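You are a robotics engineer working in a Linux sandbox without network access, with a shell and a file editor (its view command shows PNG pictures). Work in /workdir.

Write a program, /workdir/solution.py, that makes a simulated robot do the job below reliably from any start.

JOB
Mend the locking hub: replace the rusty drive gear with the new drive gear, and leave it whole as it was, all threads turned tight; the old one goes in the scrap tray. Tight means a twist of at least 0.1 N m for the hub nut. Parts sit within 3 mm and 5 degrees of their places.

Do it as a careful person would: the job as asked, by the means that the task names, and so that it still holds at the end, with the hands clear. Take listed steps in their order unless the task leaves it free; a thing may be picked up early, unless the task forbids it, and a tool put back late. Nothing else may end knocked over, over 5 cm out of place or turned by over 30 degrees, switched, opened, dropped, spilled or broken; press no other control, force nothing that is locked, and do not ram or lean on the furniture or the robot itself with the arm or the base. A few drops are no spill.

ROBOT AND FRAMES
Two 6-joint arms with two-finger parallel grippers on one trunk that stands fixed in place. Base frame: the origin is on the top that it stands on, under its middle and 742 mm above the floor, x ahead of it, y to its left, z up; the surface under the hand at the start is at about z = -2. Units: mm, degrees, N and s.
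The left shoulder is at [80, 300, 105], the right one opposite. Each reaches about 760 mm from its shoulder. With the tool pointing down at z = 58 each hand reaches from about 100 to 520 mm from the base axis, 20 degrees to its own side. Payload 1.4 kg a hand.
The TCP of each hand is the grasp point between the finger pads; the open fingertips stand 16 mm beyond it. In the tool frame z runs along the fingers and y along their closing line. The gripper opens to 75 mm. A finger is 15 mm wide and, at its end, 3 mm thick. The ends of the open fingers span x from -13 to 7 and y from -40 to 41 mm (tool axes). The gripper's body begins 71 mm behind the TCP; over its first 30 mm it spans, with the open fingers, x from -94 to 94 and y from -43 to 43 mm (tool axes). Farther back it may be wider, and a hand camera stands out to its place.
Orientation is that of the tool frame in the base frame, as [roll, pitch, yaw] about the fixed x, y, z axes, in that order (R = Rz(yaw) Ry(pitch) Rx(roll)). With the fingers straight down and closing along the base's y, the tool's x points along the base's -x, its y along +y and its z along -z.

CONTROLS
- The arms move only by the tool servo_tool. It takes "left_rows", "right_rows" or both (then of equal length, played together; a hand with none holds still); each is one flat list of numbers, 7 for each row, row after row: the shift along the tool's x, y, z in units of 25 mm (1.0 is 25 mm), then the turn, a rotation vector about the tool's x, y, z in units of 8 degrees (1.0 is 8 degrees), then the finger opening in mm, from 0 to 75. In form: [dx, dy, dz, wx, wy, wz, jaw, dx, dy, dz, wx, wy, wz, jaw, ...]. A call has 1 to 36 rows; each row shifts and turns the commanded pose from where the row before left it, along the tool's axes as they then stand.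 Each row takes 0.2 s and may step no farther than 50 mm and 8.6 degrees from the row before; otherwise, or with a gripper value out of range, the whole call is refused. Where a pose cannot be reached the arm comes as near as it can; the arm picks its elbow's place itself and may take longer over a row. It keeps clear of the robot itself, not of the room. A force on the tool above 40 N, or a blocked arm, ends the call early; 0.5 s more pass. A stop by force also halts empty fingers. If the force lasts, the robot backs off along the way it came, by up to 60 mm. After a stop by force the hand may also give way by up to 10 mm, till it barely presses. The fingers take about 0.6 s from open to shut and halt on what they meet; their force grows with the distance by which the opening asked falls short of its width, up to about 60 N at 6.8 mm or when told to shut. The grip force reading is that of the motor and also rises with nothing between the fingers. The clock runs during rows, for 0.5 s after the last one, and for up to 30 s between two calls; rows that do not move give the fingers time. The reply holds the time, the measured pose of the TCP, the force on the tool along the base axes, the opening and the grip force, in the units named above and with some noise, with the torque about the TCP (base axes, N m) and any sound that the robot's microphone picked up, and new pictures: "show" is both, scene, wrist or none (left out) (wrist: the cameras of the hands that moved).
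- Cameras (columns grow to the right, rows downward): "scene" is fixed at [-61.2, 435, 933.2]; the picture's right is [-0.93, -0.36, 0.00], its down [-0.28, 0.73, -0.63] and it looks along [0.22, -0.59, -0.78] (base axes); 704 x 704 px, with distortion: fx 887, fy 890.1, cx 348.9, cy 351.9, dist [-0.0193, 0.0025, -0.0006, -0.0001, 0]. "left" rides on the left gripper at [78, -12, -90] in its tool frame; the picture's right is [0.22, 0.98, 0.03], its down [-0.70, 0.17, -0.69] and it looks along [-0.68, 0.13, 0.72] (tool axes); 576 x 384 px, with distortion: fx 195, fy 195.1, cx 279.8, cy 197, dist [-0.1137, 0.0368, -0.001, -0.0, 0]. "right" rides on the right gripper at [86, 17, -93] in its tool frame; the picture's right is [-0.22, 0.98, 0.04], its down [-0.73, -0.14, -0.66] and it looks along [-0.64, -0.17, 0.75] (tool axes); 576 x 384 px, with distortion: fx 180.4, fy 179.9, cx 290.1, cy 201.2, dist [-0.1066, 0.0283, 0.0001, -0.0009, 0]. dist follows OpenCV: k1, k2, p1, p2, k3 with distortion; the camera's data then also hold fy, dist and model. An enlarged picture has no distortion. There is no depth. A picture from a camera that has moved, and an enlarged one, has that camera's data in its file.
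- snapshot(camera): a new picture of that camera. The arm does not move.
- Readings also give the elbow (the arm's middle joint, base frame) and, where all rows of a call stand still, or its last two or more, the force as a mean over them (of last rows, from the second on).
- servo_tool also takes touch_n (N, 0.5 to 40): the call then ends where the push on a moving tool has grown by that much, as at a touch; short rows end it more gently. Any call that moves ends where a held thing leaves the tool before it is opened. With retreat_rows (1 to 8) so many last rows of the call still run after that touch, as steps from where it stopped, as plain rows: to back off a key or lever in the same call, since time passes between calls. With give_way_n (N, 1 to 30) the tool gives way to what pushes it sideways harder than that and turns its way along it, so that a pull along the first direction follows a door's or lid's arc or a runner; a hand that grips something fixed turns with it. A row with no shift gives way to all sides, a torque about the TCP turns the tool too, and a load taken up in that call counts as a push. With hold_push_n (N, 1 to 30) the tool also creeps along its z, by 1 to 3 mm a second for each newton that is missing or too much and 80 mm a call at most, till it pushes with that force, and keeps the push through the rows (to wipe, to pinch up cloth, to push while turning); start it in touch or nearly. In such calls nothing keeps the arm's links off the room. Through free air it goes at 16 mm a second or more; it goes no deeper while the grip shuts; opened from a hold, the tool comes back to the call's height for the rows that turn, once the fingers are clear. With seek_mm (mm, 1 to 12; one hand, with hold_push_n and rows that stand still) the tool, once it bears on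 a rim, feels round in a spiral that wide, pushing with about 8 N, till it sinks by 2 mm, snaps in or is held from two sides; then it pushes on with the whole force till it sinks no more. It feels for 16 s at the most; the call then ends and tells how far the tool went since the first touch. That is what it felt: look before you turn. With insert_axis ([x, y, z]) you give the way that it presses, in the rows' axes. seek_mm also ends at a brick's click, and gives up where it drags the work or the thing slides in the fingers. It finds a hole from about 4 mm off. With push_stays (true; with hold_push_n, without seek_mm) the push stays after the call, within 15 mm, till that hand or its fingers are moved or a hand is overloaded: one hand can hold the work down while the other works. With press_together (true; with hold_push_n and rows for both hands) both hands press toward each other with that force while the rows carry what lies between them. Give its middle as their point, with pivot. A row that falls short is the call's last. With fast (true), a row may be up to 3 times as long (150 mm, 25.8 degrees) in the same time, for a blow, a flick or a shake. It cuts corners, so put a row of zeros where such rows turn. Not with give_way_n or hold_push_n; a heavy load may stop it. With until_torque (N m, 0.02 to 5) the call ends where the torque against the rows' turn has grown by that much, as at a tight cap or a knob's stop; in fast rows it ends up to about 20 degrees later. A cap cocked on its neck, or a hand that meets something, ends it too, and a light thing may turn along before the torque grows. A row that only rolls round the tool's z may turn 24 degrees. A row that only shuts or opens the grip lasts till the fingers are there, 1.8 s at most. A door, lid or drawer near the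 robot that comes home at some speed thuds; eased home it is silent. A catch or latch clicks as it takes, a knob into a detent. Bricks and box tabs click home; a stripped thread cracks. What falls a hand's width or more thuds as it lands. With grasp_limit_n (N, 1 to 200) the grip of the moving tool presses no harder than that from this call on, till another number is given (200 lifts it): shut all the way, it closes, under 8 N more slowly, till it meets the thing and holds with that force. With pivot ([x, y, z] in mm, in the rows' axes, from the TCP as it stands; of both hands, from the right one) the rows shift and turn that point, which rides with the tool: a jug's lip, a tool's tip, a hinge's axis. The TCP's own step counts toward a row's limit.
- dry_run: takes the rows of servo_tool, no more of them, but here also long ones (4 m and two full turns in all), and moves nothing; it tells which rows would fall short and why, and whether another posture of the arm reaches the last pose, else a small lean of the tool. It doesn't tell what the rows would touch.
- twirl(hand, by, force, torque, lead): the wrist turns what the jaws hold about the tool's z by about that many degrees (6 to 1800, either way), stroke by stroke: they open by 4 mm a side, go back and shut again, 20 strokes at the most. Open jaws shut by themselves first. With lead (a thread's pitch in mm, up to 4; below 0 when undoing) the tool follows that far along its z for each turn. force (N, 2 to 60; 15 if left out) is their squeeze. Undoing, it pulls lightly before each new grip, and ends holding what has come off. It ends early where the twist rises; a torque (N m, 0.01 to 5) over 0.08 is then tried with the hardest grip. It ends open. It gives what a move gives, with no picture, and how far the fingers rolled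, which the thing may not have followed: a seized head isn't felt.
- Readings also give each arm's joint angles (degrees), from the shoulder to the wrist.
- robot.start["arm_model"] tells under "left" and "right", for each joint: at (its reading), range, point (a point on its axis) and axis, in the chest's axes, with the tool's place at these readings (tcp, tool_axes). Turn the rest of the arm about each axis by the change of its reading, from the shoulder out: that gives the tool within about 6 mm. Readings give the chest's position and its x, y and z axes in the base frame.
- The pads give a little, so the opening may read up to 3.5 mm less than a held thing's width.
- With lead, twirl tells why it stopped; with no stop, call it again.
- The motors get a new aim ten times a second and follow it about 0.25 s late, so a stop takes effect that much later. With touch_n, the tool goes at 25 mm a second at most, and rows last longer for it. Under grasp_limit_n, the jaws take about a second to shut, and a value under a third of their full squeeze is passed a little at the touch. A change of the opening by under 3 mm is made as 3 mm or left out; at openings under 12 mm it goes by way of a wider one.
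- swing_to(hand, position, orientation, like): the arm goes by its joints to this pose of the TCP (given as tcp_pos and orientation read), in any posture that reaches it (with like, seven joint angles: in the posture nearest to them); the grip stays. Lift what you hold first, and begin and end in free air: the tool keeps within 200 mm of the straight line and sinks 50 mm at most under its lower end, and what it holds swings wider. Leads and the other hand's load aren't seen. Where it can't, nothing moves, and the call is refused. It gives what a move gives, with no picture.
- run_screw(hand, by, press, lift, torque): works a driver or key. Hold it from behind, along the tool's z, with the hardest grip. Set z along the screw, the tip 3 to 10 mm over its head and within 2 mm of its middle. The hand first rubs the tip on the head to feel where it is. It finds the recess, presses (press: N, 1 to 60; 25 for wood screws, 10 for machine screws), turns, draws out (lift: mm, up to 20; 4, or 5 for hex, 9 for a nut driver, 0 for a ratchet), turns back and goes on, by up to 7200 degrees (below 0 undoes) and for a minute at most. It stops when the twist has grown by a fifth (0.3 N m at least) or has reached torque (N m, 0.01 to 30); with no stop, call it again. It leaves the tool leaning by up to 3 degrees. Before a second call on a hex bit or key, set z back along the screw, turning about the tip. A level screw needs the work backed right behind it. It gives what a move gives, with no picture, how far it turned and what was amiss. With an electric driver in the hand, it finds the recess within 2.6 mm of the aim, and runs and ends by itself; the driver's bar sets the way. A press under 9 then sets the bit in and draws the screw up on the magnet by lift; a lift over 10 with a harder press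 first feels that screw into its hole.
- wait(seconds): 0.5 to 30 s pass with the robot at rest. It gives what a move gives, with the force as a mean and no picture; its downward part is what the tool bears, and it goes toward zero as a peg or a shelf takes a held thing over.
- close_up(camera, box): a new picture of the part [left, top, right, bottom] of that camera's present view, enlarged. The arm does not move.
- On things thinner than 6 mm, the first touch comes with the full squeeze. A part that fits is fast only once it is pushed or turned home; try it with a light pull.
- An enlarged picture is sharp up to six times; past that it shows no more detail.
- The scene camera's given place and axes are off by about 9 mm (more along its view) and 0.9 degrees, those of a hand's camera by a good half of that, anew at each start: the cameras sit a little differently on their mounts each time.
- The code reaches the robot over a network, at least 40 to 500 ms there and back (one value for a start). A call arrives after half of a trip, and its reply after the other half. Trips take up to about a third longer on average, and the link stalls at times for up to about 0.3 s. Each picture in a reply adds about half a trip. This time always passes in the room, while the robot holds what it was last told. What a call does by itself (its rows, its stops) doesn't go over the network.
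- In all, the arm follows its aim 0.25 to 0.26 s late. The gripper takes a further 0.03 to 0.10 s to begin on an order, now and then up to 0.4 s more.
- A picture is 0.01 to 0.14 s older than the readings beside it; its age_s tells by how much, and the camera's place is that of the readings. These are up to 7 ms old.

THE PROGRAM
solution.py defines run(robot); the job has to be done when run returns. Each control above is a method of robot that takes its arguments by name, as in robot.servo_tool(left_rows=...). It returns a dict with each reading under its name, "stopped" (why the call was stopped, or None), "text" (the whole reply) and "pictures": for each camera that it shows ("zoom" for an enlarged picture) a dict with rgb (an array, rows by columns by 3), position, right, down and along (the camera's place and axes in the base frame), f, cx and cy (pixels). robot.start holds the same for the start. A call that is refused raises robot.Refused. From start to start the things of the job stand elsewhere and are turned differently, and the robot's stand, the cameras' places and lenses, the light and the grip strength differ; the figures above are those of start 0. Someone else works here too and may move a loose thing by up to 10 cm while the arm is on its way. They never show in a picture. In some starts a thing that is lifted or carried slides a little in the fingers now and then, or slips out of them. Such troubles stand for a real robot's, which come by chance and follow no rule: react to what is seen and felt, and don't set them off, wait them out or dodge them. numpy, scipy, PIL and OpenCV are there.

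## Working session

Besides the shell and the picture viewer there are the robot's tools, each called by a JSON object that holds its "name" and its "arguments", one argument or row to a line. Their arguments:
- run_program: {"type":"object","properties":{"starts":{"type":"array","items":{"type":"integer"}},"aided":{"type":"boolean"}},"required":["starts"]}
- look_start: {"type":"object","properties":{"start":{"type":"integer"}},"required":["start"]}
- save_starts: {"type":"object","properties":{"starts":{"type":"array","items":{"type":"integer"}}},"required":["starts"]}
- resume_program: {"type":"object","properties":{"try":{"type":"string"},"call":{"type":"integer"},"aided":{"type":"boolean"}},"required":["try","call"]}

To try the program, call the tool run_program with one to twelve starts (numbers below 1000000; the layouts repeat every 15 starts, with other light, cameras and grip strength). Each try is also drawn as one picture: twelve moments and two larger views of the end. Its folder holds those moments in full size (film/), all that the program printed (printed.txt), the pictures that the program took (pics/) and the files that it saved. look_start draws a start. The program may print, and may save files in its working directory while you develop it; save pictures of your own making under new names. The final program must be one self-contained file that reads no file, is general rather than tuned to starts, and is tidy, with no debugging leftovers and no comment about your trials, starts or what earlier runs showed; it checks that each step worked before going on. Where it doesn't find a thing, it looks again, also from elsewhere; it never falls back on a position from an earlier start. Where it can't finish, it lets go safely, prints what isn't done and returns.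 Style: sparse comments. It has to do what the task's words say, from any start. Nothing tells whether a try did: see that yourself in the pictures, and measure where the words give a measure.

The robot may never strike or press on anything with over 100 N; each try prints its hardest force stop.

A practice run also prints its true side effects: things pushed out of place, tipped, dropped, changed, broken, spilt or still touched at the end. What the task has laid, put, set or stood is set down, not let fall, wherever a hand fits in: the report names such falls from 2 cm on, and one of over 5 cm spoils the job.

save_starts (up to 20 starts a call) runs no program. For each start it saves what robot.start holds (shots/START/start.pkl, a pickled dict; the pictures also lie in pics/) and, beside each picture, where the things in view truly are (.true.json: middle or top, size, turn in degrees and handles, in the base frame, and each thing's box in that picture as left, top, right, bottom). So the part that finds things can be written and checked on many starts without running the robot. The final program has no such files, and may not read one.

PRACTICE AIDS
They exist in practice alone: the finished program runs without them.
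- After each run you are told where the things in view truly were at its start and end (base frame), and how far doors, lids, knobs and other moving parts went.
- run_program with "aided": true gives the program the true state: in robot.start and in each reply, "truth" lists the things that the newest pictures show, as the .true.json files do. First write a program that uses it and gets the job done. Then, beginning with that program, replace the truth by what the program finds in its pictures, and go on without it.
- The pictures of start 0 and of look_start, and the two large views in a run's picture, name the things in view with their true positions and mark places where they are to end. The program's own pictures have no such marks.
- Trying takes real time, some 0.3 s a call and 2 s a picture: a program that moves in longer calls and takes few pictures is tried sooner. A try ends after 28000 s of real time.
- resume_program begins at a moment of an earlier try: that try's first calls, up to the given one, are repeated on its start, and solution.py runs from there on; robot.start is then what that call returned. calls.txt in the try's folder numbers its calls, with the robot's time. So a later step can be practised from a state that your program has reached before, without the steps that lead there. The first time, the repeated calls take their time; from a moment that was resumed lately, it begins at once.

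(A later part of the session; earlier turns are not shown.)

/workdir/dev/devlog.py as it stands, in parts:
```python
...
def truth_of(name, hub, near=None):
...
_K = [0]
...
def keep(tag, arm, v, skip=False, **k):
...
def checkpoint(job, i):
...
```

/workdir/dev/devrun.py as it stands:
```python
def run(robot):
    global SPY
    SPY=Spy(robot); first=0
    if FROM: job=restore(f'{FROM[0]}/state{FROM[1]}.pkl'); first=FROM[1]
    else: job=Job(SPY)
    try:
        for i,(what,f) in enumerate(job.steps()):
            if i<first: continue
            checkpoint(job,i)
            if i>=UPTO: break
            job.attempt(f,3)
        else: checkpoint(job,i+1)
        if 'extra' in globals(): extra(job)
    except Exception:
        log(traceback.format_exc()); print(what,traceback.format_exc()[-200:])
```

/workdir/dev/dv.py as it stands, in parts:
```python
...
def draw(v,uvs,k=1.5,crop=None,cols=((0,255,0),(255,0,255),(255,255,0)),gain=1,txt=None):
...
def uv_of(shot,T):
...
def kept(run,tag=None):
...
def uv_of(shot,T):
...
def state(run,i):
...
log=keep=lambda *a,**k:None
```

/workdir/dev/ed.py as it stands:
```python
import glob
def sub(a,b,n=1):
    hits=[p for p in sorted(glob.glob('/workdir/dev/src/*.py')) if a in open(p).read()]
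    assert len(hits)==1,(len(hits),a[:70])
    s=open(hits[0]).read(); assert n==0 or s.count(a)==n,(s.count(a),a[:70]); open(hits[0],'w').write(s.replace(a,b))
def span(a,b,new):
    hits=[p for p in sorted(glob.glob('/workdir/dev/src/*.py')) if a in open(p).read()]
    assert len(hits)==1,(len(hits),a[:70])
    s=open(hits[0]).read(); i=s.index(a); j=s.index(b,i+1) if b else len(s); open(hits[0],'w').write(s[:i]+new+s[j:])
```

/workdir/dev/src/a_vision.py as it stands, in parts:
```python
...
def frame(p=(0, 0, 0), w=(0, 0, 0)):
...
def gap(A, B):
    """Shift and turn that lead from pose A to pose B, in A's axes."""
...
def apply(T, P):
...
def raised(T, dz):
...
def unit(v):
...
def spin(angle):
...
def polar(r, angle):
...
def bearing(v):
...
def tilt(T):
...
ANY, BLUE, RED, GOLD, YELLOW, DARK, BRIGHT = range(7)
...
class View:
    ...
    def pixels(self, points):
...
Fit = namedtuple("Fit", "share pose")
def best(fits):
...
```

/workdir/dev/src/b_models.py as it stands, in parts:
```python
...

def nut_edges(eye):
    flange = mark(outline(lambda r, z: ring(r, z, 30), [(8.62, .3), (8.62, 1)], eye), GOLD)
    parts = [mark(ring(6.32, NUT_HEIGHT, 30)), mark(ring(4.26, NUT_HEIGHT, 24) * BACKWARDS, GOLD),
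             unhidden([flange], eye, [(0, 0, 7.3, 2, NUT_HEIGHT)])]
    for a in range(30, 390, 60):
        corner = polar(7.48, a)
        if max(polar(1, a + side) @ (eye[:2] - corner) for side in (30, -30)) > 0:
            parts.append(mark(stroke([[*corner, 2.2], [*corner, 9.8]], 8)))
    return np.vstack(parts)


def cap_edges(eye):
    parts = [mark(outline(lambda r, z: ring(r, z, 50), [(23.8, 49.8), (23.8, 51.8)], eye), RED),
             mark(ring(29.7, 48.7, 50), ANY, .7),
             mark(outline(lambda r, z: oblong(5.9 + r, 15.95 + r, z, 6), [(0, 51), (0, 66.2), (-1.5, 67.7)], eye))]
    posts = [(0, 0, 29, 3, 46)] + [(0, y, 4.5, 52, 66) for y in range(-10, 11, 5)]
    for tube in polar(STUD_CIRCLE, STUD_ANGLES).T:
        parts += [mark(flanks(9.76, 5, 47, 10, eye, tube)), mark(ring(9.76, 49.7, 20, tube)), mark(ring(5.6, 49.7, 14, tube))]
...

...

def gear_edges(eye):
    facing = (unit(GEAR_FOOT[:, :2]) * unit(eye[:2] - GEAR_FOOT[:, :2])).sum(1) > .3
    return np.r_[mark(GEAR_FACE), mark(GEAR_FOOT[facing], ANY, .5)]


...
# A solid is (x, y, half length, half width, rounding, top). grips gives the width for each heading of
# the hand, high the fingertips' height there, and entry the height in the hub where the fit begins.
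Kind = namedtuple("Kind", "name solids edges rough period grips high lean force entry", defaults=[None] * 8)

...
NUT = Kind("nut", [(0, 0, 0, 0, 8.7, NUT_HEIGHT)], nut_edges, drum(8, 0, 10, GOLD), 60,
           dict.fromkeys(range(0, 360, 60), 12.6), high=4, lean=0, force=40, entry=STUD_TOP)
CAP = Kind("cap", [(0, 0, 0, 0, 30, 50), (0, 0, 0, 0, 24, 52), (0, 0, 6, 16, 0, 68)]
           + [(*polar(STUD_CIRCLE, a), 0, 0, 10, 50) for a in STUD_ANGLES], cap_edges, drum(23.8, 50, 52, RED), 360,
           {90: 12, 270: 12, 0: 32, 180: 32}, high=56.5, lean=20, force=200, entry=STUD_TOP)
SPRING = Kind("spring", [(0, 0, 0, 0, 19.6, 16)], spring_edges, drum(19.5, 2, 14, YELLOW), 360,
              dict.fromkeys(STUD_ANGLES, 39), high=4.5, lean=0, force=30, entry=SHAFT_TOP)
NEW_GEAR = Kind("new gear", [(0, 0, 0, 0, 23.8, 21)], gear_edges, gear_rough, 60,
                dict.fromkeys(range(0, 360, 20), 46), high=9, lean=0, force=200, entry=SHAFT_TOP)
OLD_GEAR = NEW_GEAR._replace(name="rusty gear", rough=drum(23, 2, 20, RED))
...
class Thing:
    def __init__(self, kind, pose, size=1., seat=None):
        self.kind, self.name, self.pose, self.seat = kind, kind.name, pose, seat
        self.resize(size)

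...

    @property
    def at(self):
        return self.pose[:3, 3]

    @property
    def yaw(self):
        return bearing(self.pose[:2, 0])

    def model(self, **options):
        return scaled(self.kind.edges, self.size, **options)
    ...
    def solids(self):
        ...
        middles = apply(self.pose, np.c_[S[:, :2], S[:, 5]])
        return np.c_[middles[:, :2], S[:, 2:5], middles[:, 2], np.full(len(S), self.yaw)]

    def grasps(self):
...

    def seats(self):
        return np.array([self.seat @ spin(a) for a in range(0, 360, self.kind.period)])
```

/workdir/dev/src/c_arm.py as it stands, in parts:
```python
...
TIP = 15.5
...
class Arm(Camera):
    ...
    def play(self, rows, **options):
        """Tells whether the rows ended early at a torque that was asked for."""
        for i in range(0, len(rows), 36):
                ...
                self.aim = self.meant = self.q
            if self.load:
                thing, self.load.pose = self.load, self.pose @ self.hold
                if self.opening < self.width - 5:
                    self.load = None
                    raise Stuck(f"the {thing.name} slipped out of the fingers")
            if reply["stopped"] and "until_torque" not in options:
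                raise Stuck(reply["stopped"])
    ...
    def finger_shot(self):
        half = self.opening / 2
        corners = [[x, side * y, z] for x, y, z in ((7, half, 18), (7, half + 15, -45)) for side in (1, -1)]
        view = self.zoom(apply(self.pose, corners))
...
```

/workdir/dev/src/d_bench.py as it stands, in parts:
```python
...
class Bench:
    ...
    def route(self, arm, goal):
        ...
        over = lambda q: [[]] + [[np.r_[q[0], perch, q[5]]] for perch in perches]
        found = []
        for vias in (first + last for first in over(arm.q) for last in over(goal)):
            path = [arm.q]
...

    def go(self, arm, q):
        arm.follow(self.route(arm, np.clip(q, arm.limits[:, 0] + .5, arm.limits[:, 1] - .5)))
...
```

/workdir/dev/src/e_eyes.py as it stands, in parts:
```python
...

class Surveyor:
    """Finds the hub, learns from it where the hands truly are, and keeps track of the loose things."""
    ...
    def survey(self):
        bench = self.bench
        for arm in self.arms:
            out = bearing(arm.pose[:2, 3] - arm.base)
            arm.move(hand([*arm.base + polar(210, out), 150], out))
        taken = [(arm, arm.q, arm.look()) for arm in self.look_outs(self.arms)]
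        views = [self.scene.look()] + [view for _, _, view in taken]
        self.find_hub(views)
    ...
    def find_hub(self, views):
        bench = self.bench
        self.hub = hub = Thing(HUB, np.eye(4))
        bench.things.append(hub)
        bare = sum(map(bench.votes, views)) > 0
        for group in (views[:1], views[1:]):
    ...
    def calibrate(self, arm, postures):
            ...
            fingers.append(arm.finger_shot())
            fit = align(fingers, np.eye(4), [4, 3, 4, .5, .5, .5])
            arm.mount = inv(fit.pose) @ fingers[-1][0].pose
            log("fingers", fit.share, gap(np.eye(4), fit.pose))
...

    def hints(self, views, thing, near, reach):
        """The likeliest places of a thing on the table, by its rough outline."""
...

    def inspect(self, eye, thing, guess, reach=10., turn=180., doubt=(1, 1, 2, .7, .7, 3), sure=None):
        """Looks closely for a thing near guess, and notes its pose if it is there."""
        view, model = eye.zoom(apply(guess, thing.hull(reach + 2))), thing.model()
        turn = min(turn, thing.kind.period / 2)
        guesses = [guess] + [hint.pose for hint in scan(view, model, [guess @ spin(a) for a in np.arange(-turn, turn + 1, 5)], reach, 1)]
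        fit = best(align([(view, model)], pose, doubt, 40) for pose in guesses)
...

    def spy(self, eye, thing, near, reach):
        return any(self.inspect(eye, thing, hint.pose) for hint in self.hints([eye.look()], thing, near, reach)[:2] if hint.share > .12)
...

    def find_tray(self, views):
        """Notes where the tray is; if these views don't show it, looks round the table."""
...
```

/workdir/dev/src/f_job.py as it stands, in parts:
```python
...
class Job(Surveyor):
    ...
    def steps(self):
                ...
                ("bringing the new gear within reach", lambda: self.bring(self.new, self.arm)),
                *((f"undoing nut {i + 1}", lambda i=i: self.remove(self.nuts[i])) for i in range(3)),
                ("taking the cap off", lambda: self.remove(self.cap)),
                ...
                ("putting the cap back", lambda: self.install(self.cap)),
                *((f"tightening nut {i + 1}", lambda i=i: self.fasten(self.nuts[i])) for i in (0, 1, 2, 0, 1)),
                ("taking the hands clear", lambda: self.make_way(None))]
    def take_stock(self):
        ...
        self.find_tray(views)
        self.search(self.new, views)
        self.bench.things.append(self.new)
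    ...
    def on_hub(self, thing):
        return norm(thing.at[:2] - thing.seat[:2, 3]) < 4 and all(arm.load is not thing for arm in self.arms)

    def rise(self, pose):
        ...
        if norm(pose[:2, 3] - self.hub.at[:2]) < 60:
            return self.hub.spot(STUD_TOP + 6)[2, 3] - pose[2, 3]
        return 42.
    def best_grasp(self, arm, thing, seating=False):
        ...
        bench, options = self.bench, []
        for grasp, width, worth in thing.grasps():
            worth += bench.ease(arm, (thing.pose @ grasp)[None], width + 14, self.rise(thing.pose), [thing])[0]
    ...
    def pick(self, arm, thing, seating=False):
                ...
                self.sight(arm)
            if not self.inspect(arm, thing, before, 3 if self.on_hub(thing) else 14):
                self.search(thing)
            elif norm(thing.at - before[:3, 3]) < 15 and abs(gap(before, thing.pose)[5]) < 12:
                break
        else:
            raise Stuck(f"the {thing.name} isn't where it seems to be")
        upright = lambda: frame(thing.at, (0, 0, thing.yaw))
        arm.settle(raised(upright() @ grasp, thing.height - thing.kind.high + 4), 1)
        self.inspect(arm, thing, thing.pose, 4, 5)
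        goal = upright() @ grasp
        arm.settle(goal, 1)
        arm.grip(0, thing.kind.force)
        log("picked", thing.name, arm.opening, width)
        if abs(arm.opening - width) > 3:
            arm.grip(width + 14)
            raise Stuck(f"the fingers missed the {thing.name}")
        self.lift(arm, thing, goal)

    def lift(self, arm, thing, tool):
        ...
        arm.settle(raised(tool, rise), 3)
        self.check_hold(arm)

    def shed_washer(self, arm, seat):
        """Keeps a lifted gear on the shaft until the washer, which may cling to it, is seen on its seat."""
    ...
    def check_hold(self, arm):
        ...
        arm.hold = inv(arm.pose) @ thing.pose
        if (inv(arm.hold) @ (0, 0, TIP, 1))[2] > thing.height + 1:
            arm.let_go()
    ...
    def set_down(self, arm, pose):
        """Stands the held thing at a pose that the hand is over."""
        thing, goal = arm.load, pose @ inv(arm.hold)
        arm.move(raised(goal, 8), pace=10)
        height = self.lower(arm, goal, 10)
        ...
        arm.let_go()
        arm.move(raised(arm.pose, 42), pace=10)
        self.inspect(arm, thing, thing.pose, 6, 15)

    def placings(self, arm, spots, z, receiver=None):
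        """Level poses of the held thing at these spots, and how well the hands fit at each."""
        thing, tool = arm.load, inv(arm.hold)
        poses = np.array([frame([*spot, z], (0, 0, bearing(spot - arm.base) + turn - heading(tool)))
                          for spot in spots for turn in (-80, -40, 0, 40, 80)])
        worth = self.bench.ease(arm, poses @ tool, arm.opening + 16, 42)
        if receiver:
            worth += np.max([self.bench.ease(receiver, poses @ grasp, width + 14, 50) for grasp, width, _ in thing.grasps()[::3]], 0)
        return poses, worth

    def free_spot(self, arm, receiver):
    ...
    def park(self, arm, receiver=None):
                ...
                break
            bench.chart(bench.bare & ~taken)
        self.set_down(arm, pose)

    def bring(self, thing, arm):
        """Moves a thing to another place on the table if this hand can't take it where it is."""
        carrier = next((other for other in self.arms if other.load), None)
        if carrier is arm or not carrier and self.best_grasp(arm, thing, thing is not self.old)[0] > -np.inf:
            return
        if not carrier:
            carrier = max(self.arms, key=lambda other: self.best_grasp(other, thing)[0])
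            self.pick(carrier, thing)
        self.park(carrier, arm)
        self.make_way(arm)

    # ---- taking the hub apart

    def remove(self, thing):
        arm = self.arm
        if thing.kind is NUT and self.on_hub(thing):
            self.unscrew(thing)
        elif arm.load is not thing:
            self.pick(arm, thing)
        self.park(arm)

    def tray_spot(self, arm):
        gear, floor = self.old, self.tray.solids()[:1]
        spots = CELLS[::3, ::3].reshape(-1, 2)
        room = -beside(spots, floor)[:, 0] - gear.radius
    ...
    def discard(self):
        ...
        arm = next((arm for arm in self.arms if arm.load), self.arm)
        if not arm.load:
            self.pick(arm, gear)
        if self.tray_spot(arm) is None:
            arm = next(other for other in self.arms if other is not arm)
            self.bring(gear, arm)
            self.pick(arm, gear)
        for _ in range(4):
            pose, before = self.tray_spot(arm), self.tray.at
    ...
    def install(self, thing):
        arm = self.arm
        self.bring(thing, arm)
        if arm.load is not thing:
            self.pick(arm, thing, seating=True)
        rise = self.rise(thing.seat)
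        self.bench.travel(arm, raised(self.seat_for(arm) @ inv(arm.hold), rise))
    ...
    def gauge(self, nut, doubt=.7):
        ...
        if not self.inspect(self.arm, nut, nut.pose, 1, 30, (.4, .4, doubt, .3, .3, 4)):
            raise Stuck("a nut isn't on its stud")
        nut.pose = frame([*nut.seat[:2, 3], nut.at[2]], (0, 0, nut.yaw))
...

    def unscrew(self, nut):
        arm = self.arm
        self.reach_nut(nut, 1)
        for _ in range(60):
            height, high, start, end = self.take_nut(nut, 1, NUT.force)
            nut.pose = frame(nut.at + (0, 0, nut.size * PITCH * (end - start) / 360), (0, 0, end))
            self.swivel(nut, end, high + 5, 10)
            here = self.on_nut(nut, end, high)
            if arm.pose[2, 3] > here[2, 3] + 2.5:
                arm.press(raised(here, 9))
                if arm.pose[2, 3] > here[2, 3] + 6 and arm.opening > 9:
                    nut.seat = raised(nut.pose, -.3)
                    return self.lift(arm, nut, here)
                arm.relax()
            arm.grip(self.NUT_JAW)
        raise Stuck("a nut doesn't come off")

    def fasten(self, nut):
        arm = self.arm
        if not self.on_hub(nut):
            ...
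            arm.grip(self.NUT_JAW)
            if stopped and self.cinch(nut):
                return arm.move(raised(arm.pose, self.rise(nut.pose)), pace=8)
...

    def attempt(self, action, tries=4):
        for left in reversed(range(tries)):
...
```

```bash
cd /workdir/dev; cp -r src src_028; cat > e1.py <<'EOF'
from ed import *
# nuts
sub("for i in (0, 1, 2, 0, 1)),","for i in range(3)),")
span("    def unscrew","    def fasten",'''    def unscrew(self, nut):
        arm = self.arm
        self.reach_nut(nut, 1)
        for _ in range(90):
            height, high, start, end = self.take_nut(nut, 1, NUT.force)
            climb = PITCH * (end - start) / 360
            nut.pose = frame(nut.at + (0, 0, nut.size * climb), (0, 0, end))
            if not self.swivel(nut, end, high, 10) and height + climb > THREAD_TOP - 3.5:
                before = arm.pose
                arm.move(raised(before, 8), pace=2.5)
                log("pulled", arm.pose[2, 3] - before[2, 3])
                if arm.pose[2, 3] > before[2, 3] + 4.5 and arm.opening > 9:
                    nut.seat = raised(nut.pose, -.3)
                    return self.lift(arm, nut, self.on_nut(nut, end, high))
                arm.press(before if arm.opening > 9 else arm.pose, pace=4)
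            arm.grip(self.NUT_JAW)
        raise Stuck("a nut doesn't come off")

''')
sub('''        for _ in range(60):
            height, high, start, end = self.take_nut(nut, -1, 15)''','''        for _ in range(90):
            height, high, start, end = self.take_nut(nut, -1, 28)''')
sub("if stopped and self.cinch(nut):","if (stopped or height < CAP_TOP + .6) and self.cinch(nut):")
sub('''            raise Stuck("a nut isn't on its stud")''','''            nut.lost = True
            raise Stuck("a nut isn't on its stud")''')
sub('''            if self.load:
                thing, self.load.pose = self.load, self.pose @ self.hold
                if self.opening < self.width - 5:
                    self.load = None
                    raise Stuck(f"the {thing.name} slipped out of the fingers")
            if reply["stopped"] and "until_torque" not in options:''','''            slipped = "left the tool" in reply["text"]
            if self.load:
                thing, self.load.pose = self.load, self.pose @ self.hold
                if slipped or self.opening < self.width - 7:
                    self.load, thing.lost = None, True
                    raise Stuck(f"the {thing.name} slipped out of the fingers")
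            if reply["stopped"] and not slipped and "torque" not in reply["stopped"]:''')
sub('''"""Tells whether the rows ended early at a torque that was asked for."""''','''"""Tells whether the rows ended early for a harmless reason."""''')
# fingers
sub('''        corners = [[x, side * y, z] for x, y, z in ((7, half, 18), (7, half + 15, -45)) for side in (1, -1)]''',
'''        corners = [[x, side * y, z] for x, y, z in ((14, half, 25), (7, half + 18, -45)) for side in (1, -1)]''')
sub('''            fit = align(fingers, np.eye(4), [4, 3, 4, .5, .5, .5])
''','''            hints = scan(*fingers[-1], [frame((0, 0, z)) for z in range(-12, 13, 3)], 18, 1.5)
            fit = best(align(fingers, hint.pose, [3, 2, 3, .5, .5, .5], 40) for hint in hints)
''')
sub('''        bench = self.bench
        for arm in self.arms:
            out = bearing(arm.pose[:2, 3] - arm.base)
            arm.move(hand([*arm.base + polar(210, out), 150], out))
''','''        bench = self.bench
        for arm in self.arms:
            out, arm.sightings = bearing(arm.pose[:2, 3] - arm.base), []
            if arm.pose[2, 3] < 145:
                arm.move(hand([*arm.base + polar(210, out), 150], out))
''')
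sub('''        self.hub = hub = Thing(HUB, np.eye(4))
        bench.things.append(hub)
''','''        self.hub = hub = Thing(HUB, np.eye(4))
        bench.things, self.cap = [hub], None
''')
# routes
span("        found = []\n        for vias in (first","    def go(self",'''        ahead = [np.r_[q[0] / 2, perches[0], q[5]] for q in (arm.q, goal)]
        ways = []
        for vias in (first + middle + last for middle in ([], ahead) for first in over(arm.q) for last in over(goal)):
            path = [arm.q]
            for q in vias + [goal]:
                path += list(np.linspace(path[-1], q, int(np.ceil(abs((q - path[-1]) / [5, 5, 5, 5, 5, 7]).max())) + 1)[1:])
            ways.append(np.array(path + [goal]))
        cheapest, chosen = np.inf, None
        for path in sorted(ways, key=len):
            if len(path) >= cheapest:
                break
            fine = np.repeat(path, 2, 0)
            fine = (fine[1:] + fine[:-1]) / 2
            gaps = self.clearance(arm, fine, max(arm.jaw, arm.opening), loaded=True)
            gone = np.r_[0, np.cumsum(norm(np.diff(arm.pose_at(fine)[:, :3, 3], axis=0), axis=1))]
            need = np.minimum(22, np.minimum(gaps[0] + .12 * gone, gaps[-1] + .12 * (gone[-1] - gone)) - 2)
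            cost = len(path) + 10 * max(0, (need - gaps).max())
            if cost < cheapest and gaps.min() > min(.5, gaps[0] - 1):
                cheapest, chosen = cost, path[1:]
        if chosen is None:
            raise Stuck("there is no clear way for the hand")
        return chosen

''')
# models
span("def nut_edges","def cap_edges",'''def nut_edges(eye):
    top, posts = ring(6.32, NUT_HEIGHT, 30), [(0, 0, 8.3, 0, 1)]
    flange = mark(outline(lambda r, z: ring(r, z, 30), [(8.62, .3), (8.62, 1)], eye), GOLD)
    if eye[2] > NUT_HEIGHT:
        parts = [mark(top), mark(ring(4.26, NUT_HEIGHT, 24) * BACKWARDS, GOLD)]
    else:
        parts = [mark(top[top[:, :2] @ eye[:2] > 0], GOLD)]
    if eye[2] < 0:
        parts.append(mark(ring(4.26, 0, 24)))
    for a in range(30, 390, 60):
        corner = polar(7.48, a)
        if max(polar(1, a + side) @ (eye[:2] - corner) for side in (30, -30)) > 0:
            parts.append(mark(stroke([[*corner, 2.2], [*corner, 9.8]], 8)))
    return np.r_[unhidden([flange], eye, [(0, 0, 7.3, 2, NUT_HEIGHT)]), unhidden(parts, eye, posts)]


''')
sub('''def gear_edges(eye):
''','''def gear_edges(eye):
    if eye[2] < 10.5:
        return gear_edges(eye * (1, -1, -1) + (0, 0, 21)) * (1, -1, -1, 1, -1, -1, 1, 1) + (0, 0, 21, 0, 0, 0, 0, 0)
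''')
sub('''        self.kind, self.name, self.pose, self.seat = kind, kind.name, pose, seat
''','''        self.kind, self.name, self.pose, self.seat, self.lost = kind, kind.name, pose, seat, False
''')
sub('''    def model(self, **options):''','''    @property
    def middle(self):
        return apply(self.pose, (0, 0, self.height / 2))

    @property
    def tumbled(self):
        return tilt(self.pose) > 9

    def model(self, **options):''')
sub('''        return np.c_[middles[:, :2], S[:, 2:5], middles[:, 2], np.full(len(S), self.yaw)]
''','''        if self.tumbled:
            return np.array([[*self.middle[:2], 0, 0, self.radius, apply(self.pose, self.hull())[:, 2].max(), 0]])
        return np.c_[middles[:, :2], S[:, 2:5], middles[:, 2], np.full(len(S), self.yaw)]
''')
sub('''    def seats(self):''','''    def rescues(self):
        """The same for a thing that has tumbled: the fingers close level, and as near its top as they can."""
        axis, depth = self.pose[:3, 2], min(.4 * self.radius, 8)
        waist = self.spot(self.kind.waist)[:3, 3]
        tools = [hand(waist, bearing(axis) + a, lean) @ frame((0, 0, depth - TIP))
                 for a in range(0, 360, 30 if abs(axis[2]) > .92 else 180) for lean in range(-36, 37, 9)]
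        grasps = inv(self.pose) @ np.array(tools)
        widths = abs(grasps[:, :2, 1]) @ (12, 32) * self.size if self.kind is CAP else [2 * self.radius - 2] * len(tools)
        return [(grasp, width, 2 * tilt(grasp) - width) for grasp, width in zip(grasps, widths)]

    def lies(self, middle, tilts):
        """Poses of this thing with its middle at this point, for each tilt toward so many sides."""
        return [frame(middle, (0, 0, side)) @ frame(w=(0, angle, 0)) @ frame((0, 0, -self.height / 2))
                for angle, sides in tilts.items() for side in np.arange(sides) * 360 / sides]

    def seats(self):''')
sub("high lean force entry\", defaults=[None] * 8)","high waist lean force entry\", defaults=[None] * 9)")
sub("high=4, lean","high=4, waist=3, lean"); sub("high=56.5, lean","high=56.5, waist=62, lean"); sub("high=4.5, lean","high=4.5, waist=8, lean"); sub("high=9, lean","high=9, waist=10.5, lean")
sub("(0, 0, 0, 0, 19.6, 16)]","(0, 0, 0, 0, 19.6, 16.4)]")
sub('''# the hand, high the fingertips' height there, and entry the height in the hub where the fit begins.''',
'''# the hand and high the fingertips' height there; waist is where a tumbled thing is taken, and entry
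# the height in the hub at which the fit begins.''')
# eyes
span("    def hints(self","    def inspect",'''    def hints(self, views, thing, near, reach, tilts=None):
        """The likeliest poses of a thing, by its rough outline."""
        pitch, turns = (8, range(0, 90, 10)) if thing is self.hub else (3, (0,))
        tiles = np.unique(np.round((CELLS[::5, ::5] - near) / (24 * pitch)).reshape(-1, 2), axis=0) * 24 * pitch
        tiles = np.insert(tiles[norm(tiles, axis=1) < reach] + near, 2, self.bench.level, axis=1)
        tiles = tiles[np.minimum(*(norm(tiles[:, :2] - arm.base, axis=1) for arm in self.arms)) < 520]
        lies = [spin(a) for a in turns]
        if tilts:
            lies += thing.lies((0, 0, thing.radius), tilts)
            tiles = np.r_[tiles, [self.hub.spot(z, 30, a)[:3, 3] for z in (45, 85) for a in range(45, 360, 90)]]
        rough, found = scaled(thing.kind.rough, thing.size), []
        for view in views:
            eye = view.pose[:3, 3]
            shown = (abs(view.pixels(tiles) / view.size - .5) < .6).all(1) & (norm(tiles - eye, axis=1) < 3.5 * eye[2])
            for tile in tiles[shown]:
                share, pose = scan(view, rough, frame(tile) @ lies, 12 * pitch, pitch, 1)[0]
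                pose = pose if thing is self.hub else self.grounded(thing, pose, eye)
                if pose is not None:
                    found.append(Fit(share, pose))
            view.known_slopes.clear()
        found.sort(key=lambda fit: -fit.share)
        places = np.array([fit.pose[:2, 3] for fit in found])
        return [fit for i, fit in enumerate(found[:30]) if (norm(places[:i] - places[i], axis=1) > thing.radius + 6).all()]

    def grounded(self, thing, pose, eye):
        """Slides a pose along the line of sight to where something bears it; None if the thing can't be there."""
        bench, middle = self.bench, apply(pose, (0, 0, thing.height / 2))
        ray = (middle - eye) / (middle[2] - eye[2])
        if any(norm(np.cross(other.middle - eye, unit(ray))) < thing.radius for other in bench.things
               if other is not thing and other.kind.edges is thing.kind.edges):
            return None
        heights, solids = bench.level + np.arange(120, -1, -2), bench.solids([thing])
        points = eye + np.outer(heights + middle[2] - apply(pose, thing.hull())[:, 2].min() - eye[2], ray)
        floors = np.where(beside(points, solids) < thing.radius / 3, solids[:, 5], bench.level).max(1)
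        first = np.argmax(heights <= floors + 1)
        return frame(points[first] - middle) @ pose if first and bench.room_at(points[first]) > -36 else None

''')
span("    def spy(self","    def find_tray",'''    def discern(self, eye, thing, hint):
        """Looks closely for a thing that may lie any way up."""
        middle, model = apply(hint, (0, 0, thing.height / 2)), thing.model()
        view = eye.zoom(middle + (1.2 * thing.radius + 10) * np.r_[np.eye(3), -np.eye(3)])
        fit = recognise(view, thing, middle)
        log("discern", thing.name, eye.side, fit.share, middle, apply(fit.pose, (0, 0, thing.height / 2)), tilt(fit.pose), truth_of(thing.name, self.hub, middle))
        keep("dis " + thing.name, None, view, fit=fit.pose, guess=hint, s=thing.size, hub=self.hub.pose, share=fit.share, middle=middle)
        return fit if self.grounded(thing, fit.pose, eye.camera[:3, 3]) is not None else Fit(0, hint)

    def outlooks(self, places):
        """Yields cameras, each with the place and reach of its search: first nearby, then all round the table."""
        bench = self.bench
        for place in places:
            arm = min(self.arms, key=lambda arm: norm(arm.base - place) - 100 * (arm is self.arm))
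            self.make_way(arm)
            for q in bench.vantages(arm, np.r_[place, bench.level]):
                arm.jaw = 75
                bench.go(arm, q)
                yield arm, place, 220
            yield self.scene, place, 220
        self.make_way(None)
        for eye in chain([self.scene], self.look_outs(sorted(self.arms, key=lambda arm: arm is not self.arm))):
            yield eye, (100, 0), 900

    def search(self, thing, places=None):
        """Finds a thing that isn't where it was, content with less the longer it takes."""
        found = Fit(0, None)
        for count, (eye, near, reach) in enumerate(self.outlooks([thing.at[:2]] if places is None else places)):
            view = eye.look()
            hints = self.hints([view], thing, near, reach, {50: 6, 100: 8})[:3]
            keep("wide " + thing.name, None, view, hints=hints, near=near, reach=reach, things=[(t.name, t.pose) for t in self.bench.things])
            for hint in hints:
                if hint.share > max(.12, hints[0].share / 2) and found.share < .5:
                    found = best([found, self.discern(eye, thing, hint.pose)])
            if found.share > max(.35, .5 - .03 * count):
                thing.pose, thing.lost = found.pose, False
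                return
        raise Stuck(f"the {thing.name} wasn't found")

''')
sub('''class Surveyor:''','''def recognise(view, thing, middle):
    """Fits a thing that may lie any way up near this point."""
    model, fits = thing.model(), []
    for tilts, wobble, bonus in (({0: 1}, .7, .04), ({180: 1}, .7, 0), ({15: 6, 30: 10, 45: 14}, 6, 0), ({62: 18, 82: 20, 102: 24}, 6, 0)):
        lies = [lie @ spin(a) for lie in thing.lies(middle, tilts) for a in range(0, 360, 95)]
        rough = best(align([(view, model)], hint.pose, [3, 3, 3, wobble, wobble, 5], 24) for hint in scan(view, model, lies, 9, 1.5, 4))
        spins = scan(view, model, [rough.pose @ spin(a) for a in range(0, thing.kind.period, 5)], 2, 1, 3)
        fit = best([rough] + [align([(view, model)], hint.pose, [2, 2, 2, wobble, wobble, 3], 24) for hint in spins])
        fits.append(Fit(fit.share + bonus, fit.pose))
    share, pose = best(fits)
    if tilt(pose) > 95 and thing.kind not in (NUT, CAP):
        pose = pose @ frame((0, 0, thing.height), (180, 0, 0))
    return Fit(share, pose)


class Surveyor:''')
sub("        middle, model = apply(hint, (0, 0, thing.height / 2)), thing.model()\n","        middle = apply(hint, (0, 0, thing.height / 2))\n")
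sub("self.search(self.new, views)","self.search(self.new, [hint.pose[:2, 3] for hint in self.hints(views, self.new, (100, 0), 900)[:3]])")
# job
sub('''            return self.hub.spot(STUD_TOP + 6)[2, 3] - pose[2, 3]''','''            return self.hub.spot(STUD_TOP + 6)[2, 3] - pose[2, 3] + min(tilt(pose) / 2, 25)''')
sub("for grasp, width, worth in thing.grasps():","for grasp, width, worth in thing.rescues() if thing.tumbled else thing.grasps():")
span("            if not self.inspect(arm, thing, before, 3 if","        log(\"picked\"",'''            if not self.inspect(arm, thing, before, 3 if self.on_hub(thing) else 14):
                self.search(thing)
            elif norm(thing.at - before[:3, 3]) < 15 and (thing.tumbled or abs(gap(before, thing.pose)[5]) < 12):
                break
        else:
            raise Stuck(f"the {thing.name} isn't where it seems to be")

        def aim():
            if thing.tumbled:
                return min((thing.pose @ other for other, _, _ in thing.rescues()), key=lambda tool: norm(gap(tool, before @ grasp)))
            return frame(thing.at, (0, 0, thing.yaw)) @ grasp

        arm.settle(raised(aim(), thing.top + 4 - apply(aim(), (0, 0, TIP))[2]), 1)
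        self.inspect(arm, thing, thing.pose, 4, 5)
        goal = aim()
        arm.settle(goal, 1)
        arm.grip(0, thing.kind.force)
''')
sub("if abs(arm.opening - width) > 3:","if abs(arm.opening - width) > (5 if thing.tumbled else 3):")
sub('''    @property
    def tumbled''','''    @property
    def top(self):
        return apply(self.pose, self.hull())[:, 2].max()

    @property
    def tumbled''')
sub("self.radius, apply(self.pose, self.hull())[:, 2].max(), 0]])","self.radius, self.top, 0]])")
sub('''        if (inv(arm.hold) @ (0, 0, TIP, 1))[2] > thing.height + 1:''','''        if apply(arm.pose, (0, 0, TIP))[2] > thing.top + 1:''')
sub('''doubt=(1, 1, 2, .7, .7, 3), sure=None):''','''doubt=None, sure=None):''')
sub('''        turn = min(turn, thing.kind.period / 2)
''','''        turn, doubt = min(turn, thing.kind.period / 2), doubt or ((2, 2, 2, 5, 5, 8) if tilt(guess) > 9 else (1, 1, 2, .7, .7, 3))
''')
sub('''        arm.move(raised(arm.pose, 42), pace=10)
        self.inspect(arm, thing, thing.pose, 6, 15)
''','''        arm.move(raised(arm.pose, 42), pace=10)
        if thing.tumbled or not self.inspect(arm, thing, frame(thing.at, (0, 0, thing.yaw)), 6, 15, sure=.28):
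            self.search(thing)
''')
span("    def placings","        if receiver:",'''    def placings(self, arm, spots, z, receiver=None):
        """Poses of the held thing at these spots, as upright as the hand can make it, and how well the hands fit."""
        thing, tool = arm.load, inv(arm.hold)
        lie = frame(w=unit(np.cross((0, 0, 1), tool[:3, 2])) * max(0, 180 - tilt(tool) - 36))
        hull = apply(lie, thing.hull())
        lie = frame(-np.r_[hull.mean(0)[:2], hull[:, 2].min()]) @ lie
        poses = np.array([frame([*spot, z], (0, 0, bearing(spot - arm.base) + turn - heading(lie @ tool))) @ lie
                          for spot in spots for turn in (-80, -40, 0, 40, 80)])
        worth = self.bench.ease(arm, poses @ tool, arm.opening + 16, 42)
''')
sub('''            bench.chart(bench.bare & ~taken)
        self.set_down(arm, pose)''','''            bench.chart(bench.bare & ~taken)
        self.set_down(arm, pose)''')
sub('''        thing, goal = arm.load, pose @ inv(arm.hold)
''','''        self.check_hold(arm)
        thing, goal = arm.load, pose @ inv(arm.hold)
''')
span("    def bring","    # ---- taking the hub apart",'''    def bring(self, thing, arm):
        """Stands a thing up and moves it over the table until this hand can take it."""
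        for _ in range(6):
            carrier = next((other for other in self.arms if other.load), None)
            if carrier is arm or not (carrier or thing.tumbled or self.best_grasp(arm, thing, thing is not self.old)[0] == -np.inf):
                return
            receiver = None if thing.tumbled else arm
            if not carrier:
                carrier = max(self.arms, key=lambda other: self.best_grasp(other, thing)[0] + 40 * (other is arm))
                self.pick(carrier, thing)
            self.park(carrier, None if carrier is arm else receiver)
            self.make_way(arm)
        raise Stuck(f"the {thing.name} can't be brought within reach")

''')
span("    def remove","    def tray_spot",'''    def remove(self, thing):
        arm = self.arm
        if thing.kind is NUT and self.on_hub(thing):
            self.unscrew(thing)
        elif self.on_hub(thing):
            self.pick(arm, thing)
        else:
            self.fetch(thing, arm)
        self.park(arm)

''')
sub('''    # ---- taking the hub apart''','''    def fetch(self, thing, arm):
        self.bring(thing, arm)
        if arm.load is not thing:
            self.pick(arm, thing, seating=thing is not self.old)

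    # ---- taking the hub apart''')
sub('''        if not arm.load:
            self.pick(arm, gear)
        if self.tray_spot(arm) is None:
            arm = next(other for other in self.arms if other is not arm)
            self.bring(gear, arm)
            self.pick(arm, gear)
''','''        self.fetch(gear, arm)
        if self.tray_spot(arm) is None:
            arm = next(other for other in self.arms if other is not arm)
            self.fetch(gear, arm)
''')
sub('''        self.bring(thing, arm)
        if arm.load is not thing:
            self.pick(arm, thing, seating=True)
''','''        self.fetch(thing, arm)
''')
sub('''        return norm(thing.at[:2] - thing.seat[:2, 3]) < 4 and all(''','''        return norm(thing.at[:2] - thing.seat[:2, 3]) < 4 and not thing.tumbled and all(''')
span("    def attempt",None,'''    def attempt(self, action, tries=7):
        for count in range(tries):
            try:
                if count:
                    self.back_off()
                for thing in self.bench.things:
                    if thing.lost:
                        self.recover(thing)
                return action()
            except Stuck as trouble:
                log("TROUBLE", trouble, traceback.format_exc().count("\\n"), [f.name for f in traceback.extract_tb(trouble.__traceback__)][2:])
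                if count == tries - 1:
                    raise
''')
sub('''    def attempt''','''    def recover(self, thing):
        """Finds a thing that got away; it may well have fallen onto its seat."""
        if norm(thing.at[:2] - thing.seat[:2, 3]) < 15:
            self.sight(self.arm)
            guesses = [thing.pose] + [raised(thing.seat, dz) for dz in (0, -6, 10, 20)]
            thing.lost = not any(self.inspect(self.arm, thing, guess, 3, sure=.42) for guess in guesses)
        if thing.lost:
            self.search(thing)

    def attempt''')
EOF
python3 e1.py; sed -i 's/job.attempt(f,3)/job.attempt(f)/' devrun.py
cat > x_drop.py <<'EOF'
import random
_rnd=random.Random()
def drop(job,arm,goal):
    path=job.bench.route(arm,arm.joints_for(goal)[0]); k=_rnd.randrange(0,max(1,len(path)-2)); thing=arm.load
    if k>25: arm.follow(path[:k-5]); path=path[k-5:]; k=5
    real=arm.robot
    class R:
        def servo_tool(s,**o):
            r=o[arm.side+'_rows']
            for i in range(k,len(r)//7): r[7*i+6]=min(75,arm.width+6)
            return real.servo_tool(**o)
    arm.robot=R(); arm.follow(path[:k+4]); arm.robot=real
    arm.load=None; thing.lost=True; job.scene.look(); log('DROP',thing.name,thing.middle,'hub',job.hub.at,truth_of(thing.name,job.hub,thing.middle))
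def drills(job,thing,n):
    for i in range(n):
        arm=job.arm
        job.attempt(lambda:job.fetch(thing,arm),4); log('FETCHED',thing.name)
        drop(job,arm,raised(job.seat_for(arm)@inv(arm.hold),job.rise(thing.seat)))
        checkpoint(job,100+_K[0])
        job.back_off()
    job.attempt(lambda:job.remove(thing),4); log('PARKED',thing.name)
def extra(job):
    drills(job,job.nuts[0],12)
EOF
./mk None 3 x_drop.py
cat > m3.py <<'EOF'
from dv import *
J=state('028_start23',3); n=J.nuts[1]; K=kept('028_start23'); ims=[]
for i in (53,54,55,56,57,58,59):
    k=K[i]; v=k['v']; t=time.time(); m=apply(k['guess'],(0,0,6)); f=recognise(v,n,m); print(i,f.share,tilt(f.pose),m,f.pose[:3,3],time.time()-t, J.grounded(n,f.pose,v.pose[:3,3]) is not None)
    if i in(55,57): c=v.pixels(f.pose[:3,3]); ims.append(draw(v,[uv_of((v,n.model()),f.pose)],2,np.r_[c-90,c+90]))
tile(ims,2)
EOF
python3 m3.py
```

```text
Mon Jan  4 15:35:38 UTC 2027
53 0.38850855856886884 55.45252756736878 [ 452.15 -150.23   -0.27] [ 443.21 -148.96   -3.4 ] 1.9461009502410889 False
54 0.33244782702745573 9.724832468446369 [ 209.15 -126.23   -0.27] [ 210.11 -126.57   -4.75] 1.8155312538146973 False
55 0.5957019634880015 102.89142067372033 [317.15 -21.23  -0.27] [315.8  -16.96   3.18] 1.6429431438446045 True
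56 0.251413722823759 78.31646525153214 [194.15  -3.23  -0.27] [189.02   4.87  -0.74] 1.6793842315673828 True
57 0.47881891856373837 83.59877840303838 [314.15 -24.23  -0.27] [315.13 -18.84   0.67] 1.7718565464019775 True
58 0.3882026516708209 0.5310005209242552 [110.15 -93.23  -0.27] [103.03 -96.37  -1.63] 1.9316270351409912 False
59 0.40277075042462757 0.8402045748743511 [113.15 -60.23  -0.27] [103.7  -54.09  -9.91] 2.126711845397949 False
```

View /workdir/dev/t.png

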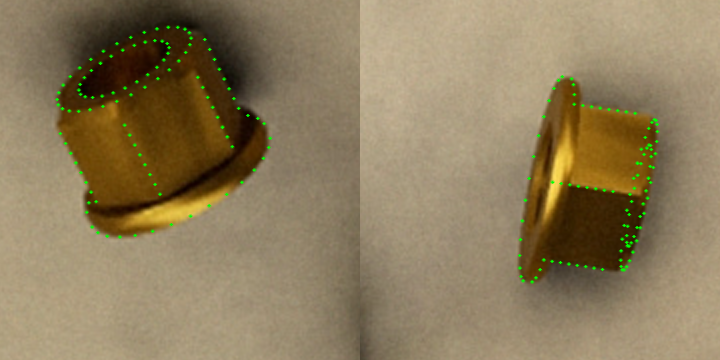

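```bash
cd /workdir/dev; cat > e1.py <<'EOF'
from ed import *
sub('''    for tilts, wobble, bonus in (({0: 1}, .7, .04), ({180: 1}, .7, 0), ({15: 6, 30: 10, 45: 14}, 6, 0), ({62: 18, 82: 20, 102: 24}, 6, 0)):
''','''    for tilts, wobble, bonus in (({0: 1}, .7, .04), ({180: 1}, .7, 0), ({102 if thing.kind is NUT else 90: 30}, 3, 0),
                                 ({15: 6, 32: 10, 50: 14, 70: 18}, 6, -.04)):
''')
EOF
python3 e1.py; python3 m3.py | cut -c1-60; sed -i '/^def extra/,$d' x_drop.py; cat >> x_drop.py <<'EOF'
def extra(job):
    st=job.steps(); k=int(abs(SPY.start['left_tcp_pos'][0]+SPY.start['right_tcp_pos'][2])*10+.5)%2; log('MODE',k)
    if k: return drills(job,job.nuts[0],14)
    for i in (3,4,5): job.attempt(st[i][1])
    job.attempt(st[6][1]); job.attempt(st[7][1]); checkpoint(job,8)
    for t,n in ((job.spring,4),(job.new,4),(job.cap,4)):
        try: drills(job,t,n)
        except Stuck as e:
            log('GAVE UP',t.name,e); t.lost=False; job.back_off()
            if job.arm.load: job.arm.let_go()
EOF
./mk None 3 x_drop.py
```

```text
53 0.20235277285603584 100.10484154664462 [ 452.15 -150.23  
54 0.2973012616549442 0.24427187267265577 [ 209.15 -126.23  
55 0.5938019733679987 102.9165020875473 [317.15 -21.23  -0.2
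56 0.22391881898927082 0.13811286223013344 [194.15  -3.23  -
57 0.4400448985785955 83.54699057311716 [314.15 -24.23  -0.2
58 0.3882026516708209 0.5310005209242552 [110.15 -93.23  -0.
59 0.40277075042462757 0.8402045748743511 [113.15 -60.23  -0
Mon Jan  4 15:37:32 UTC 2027
```

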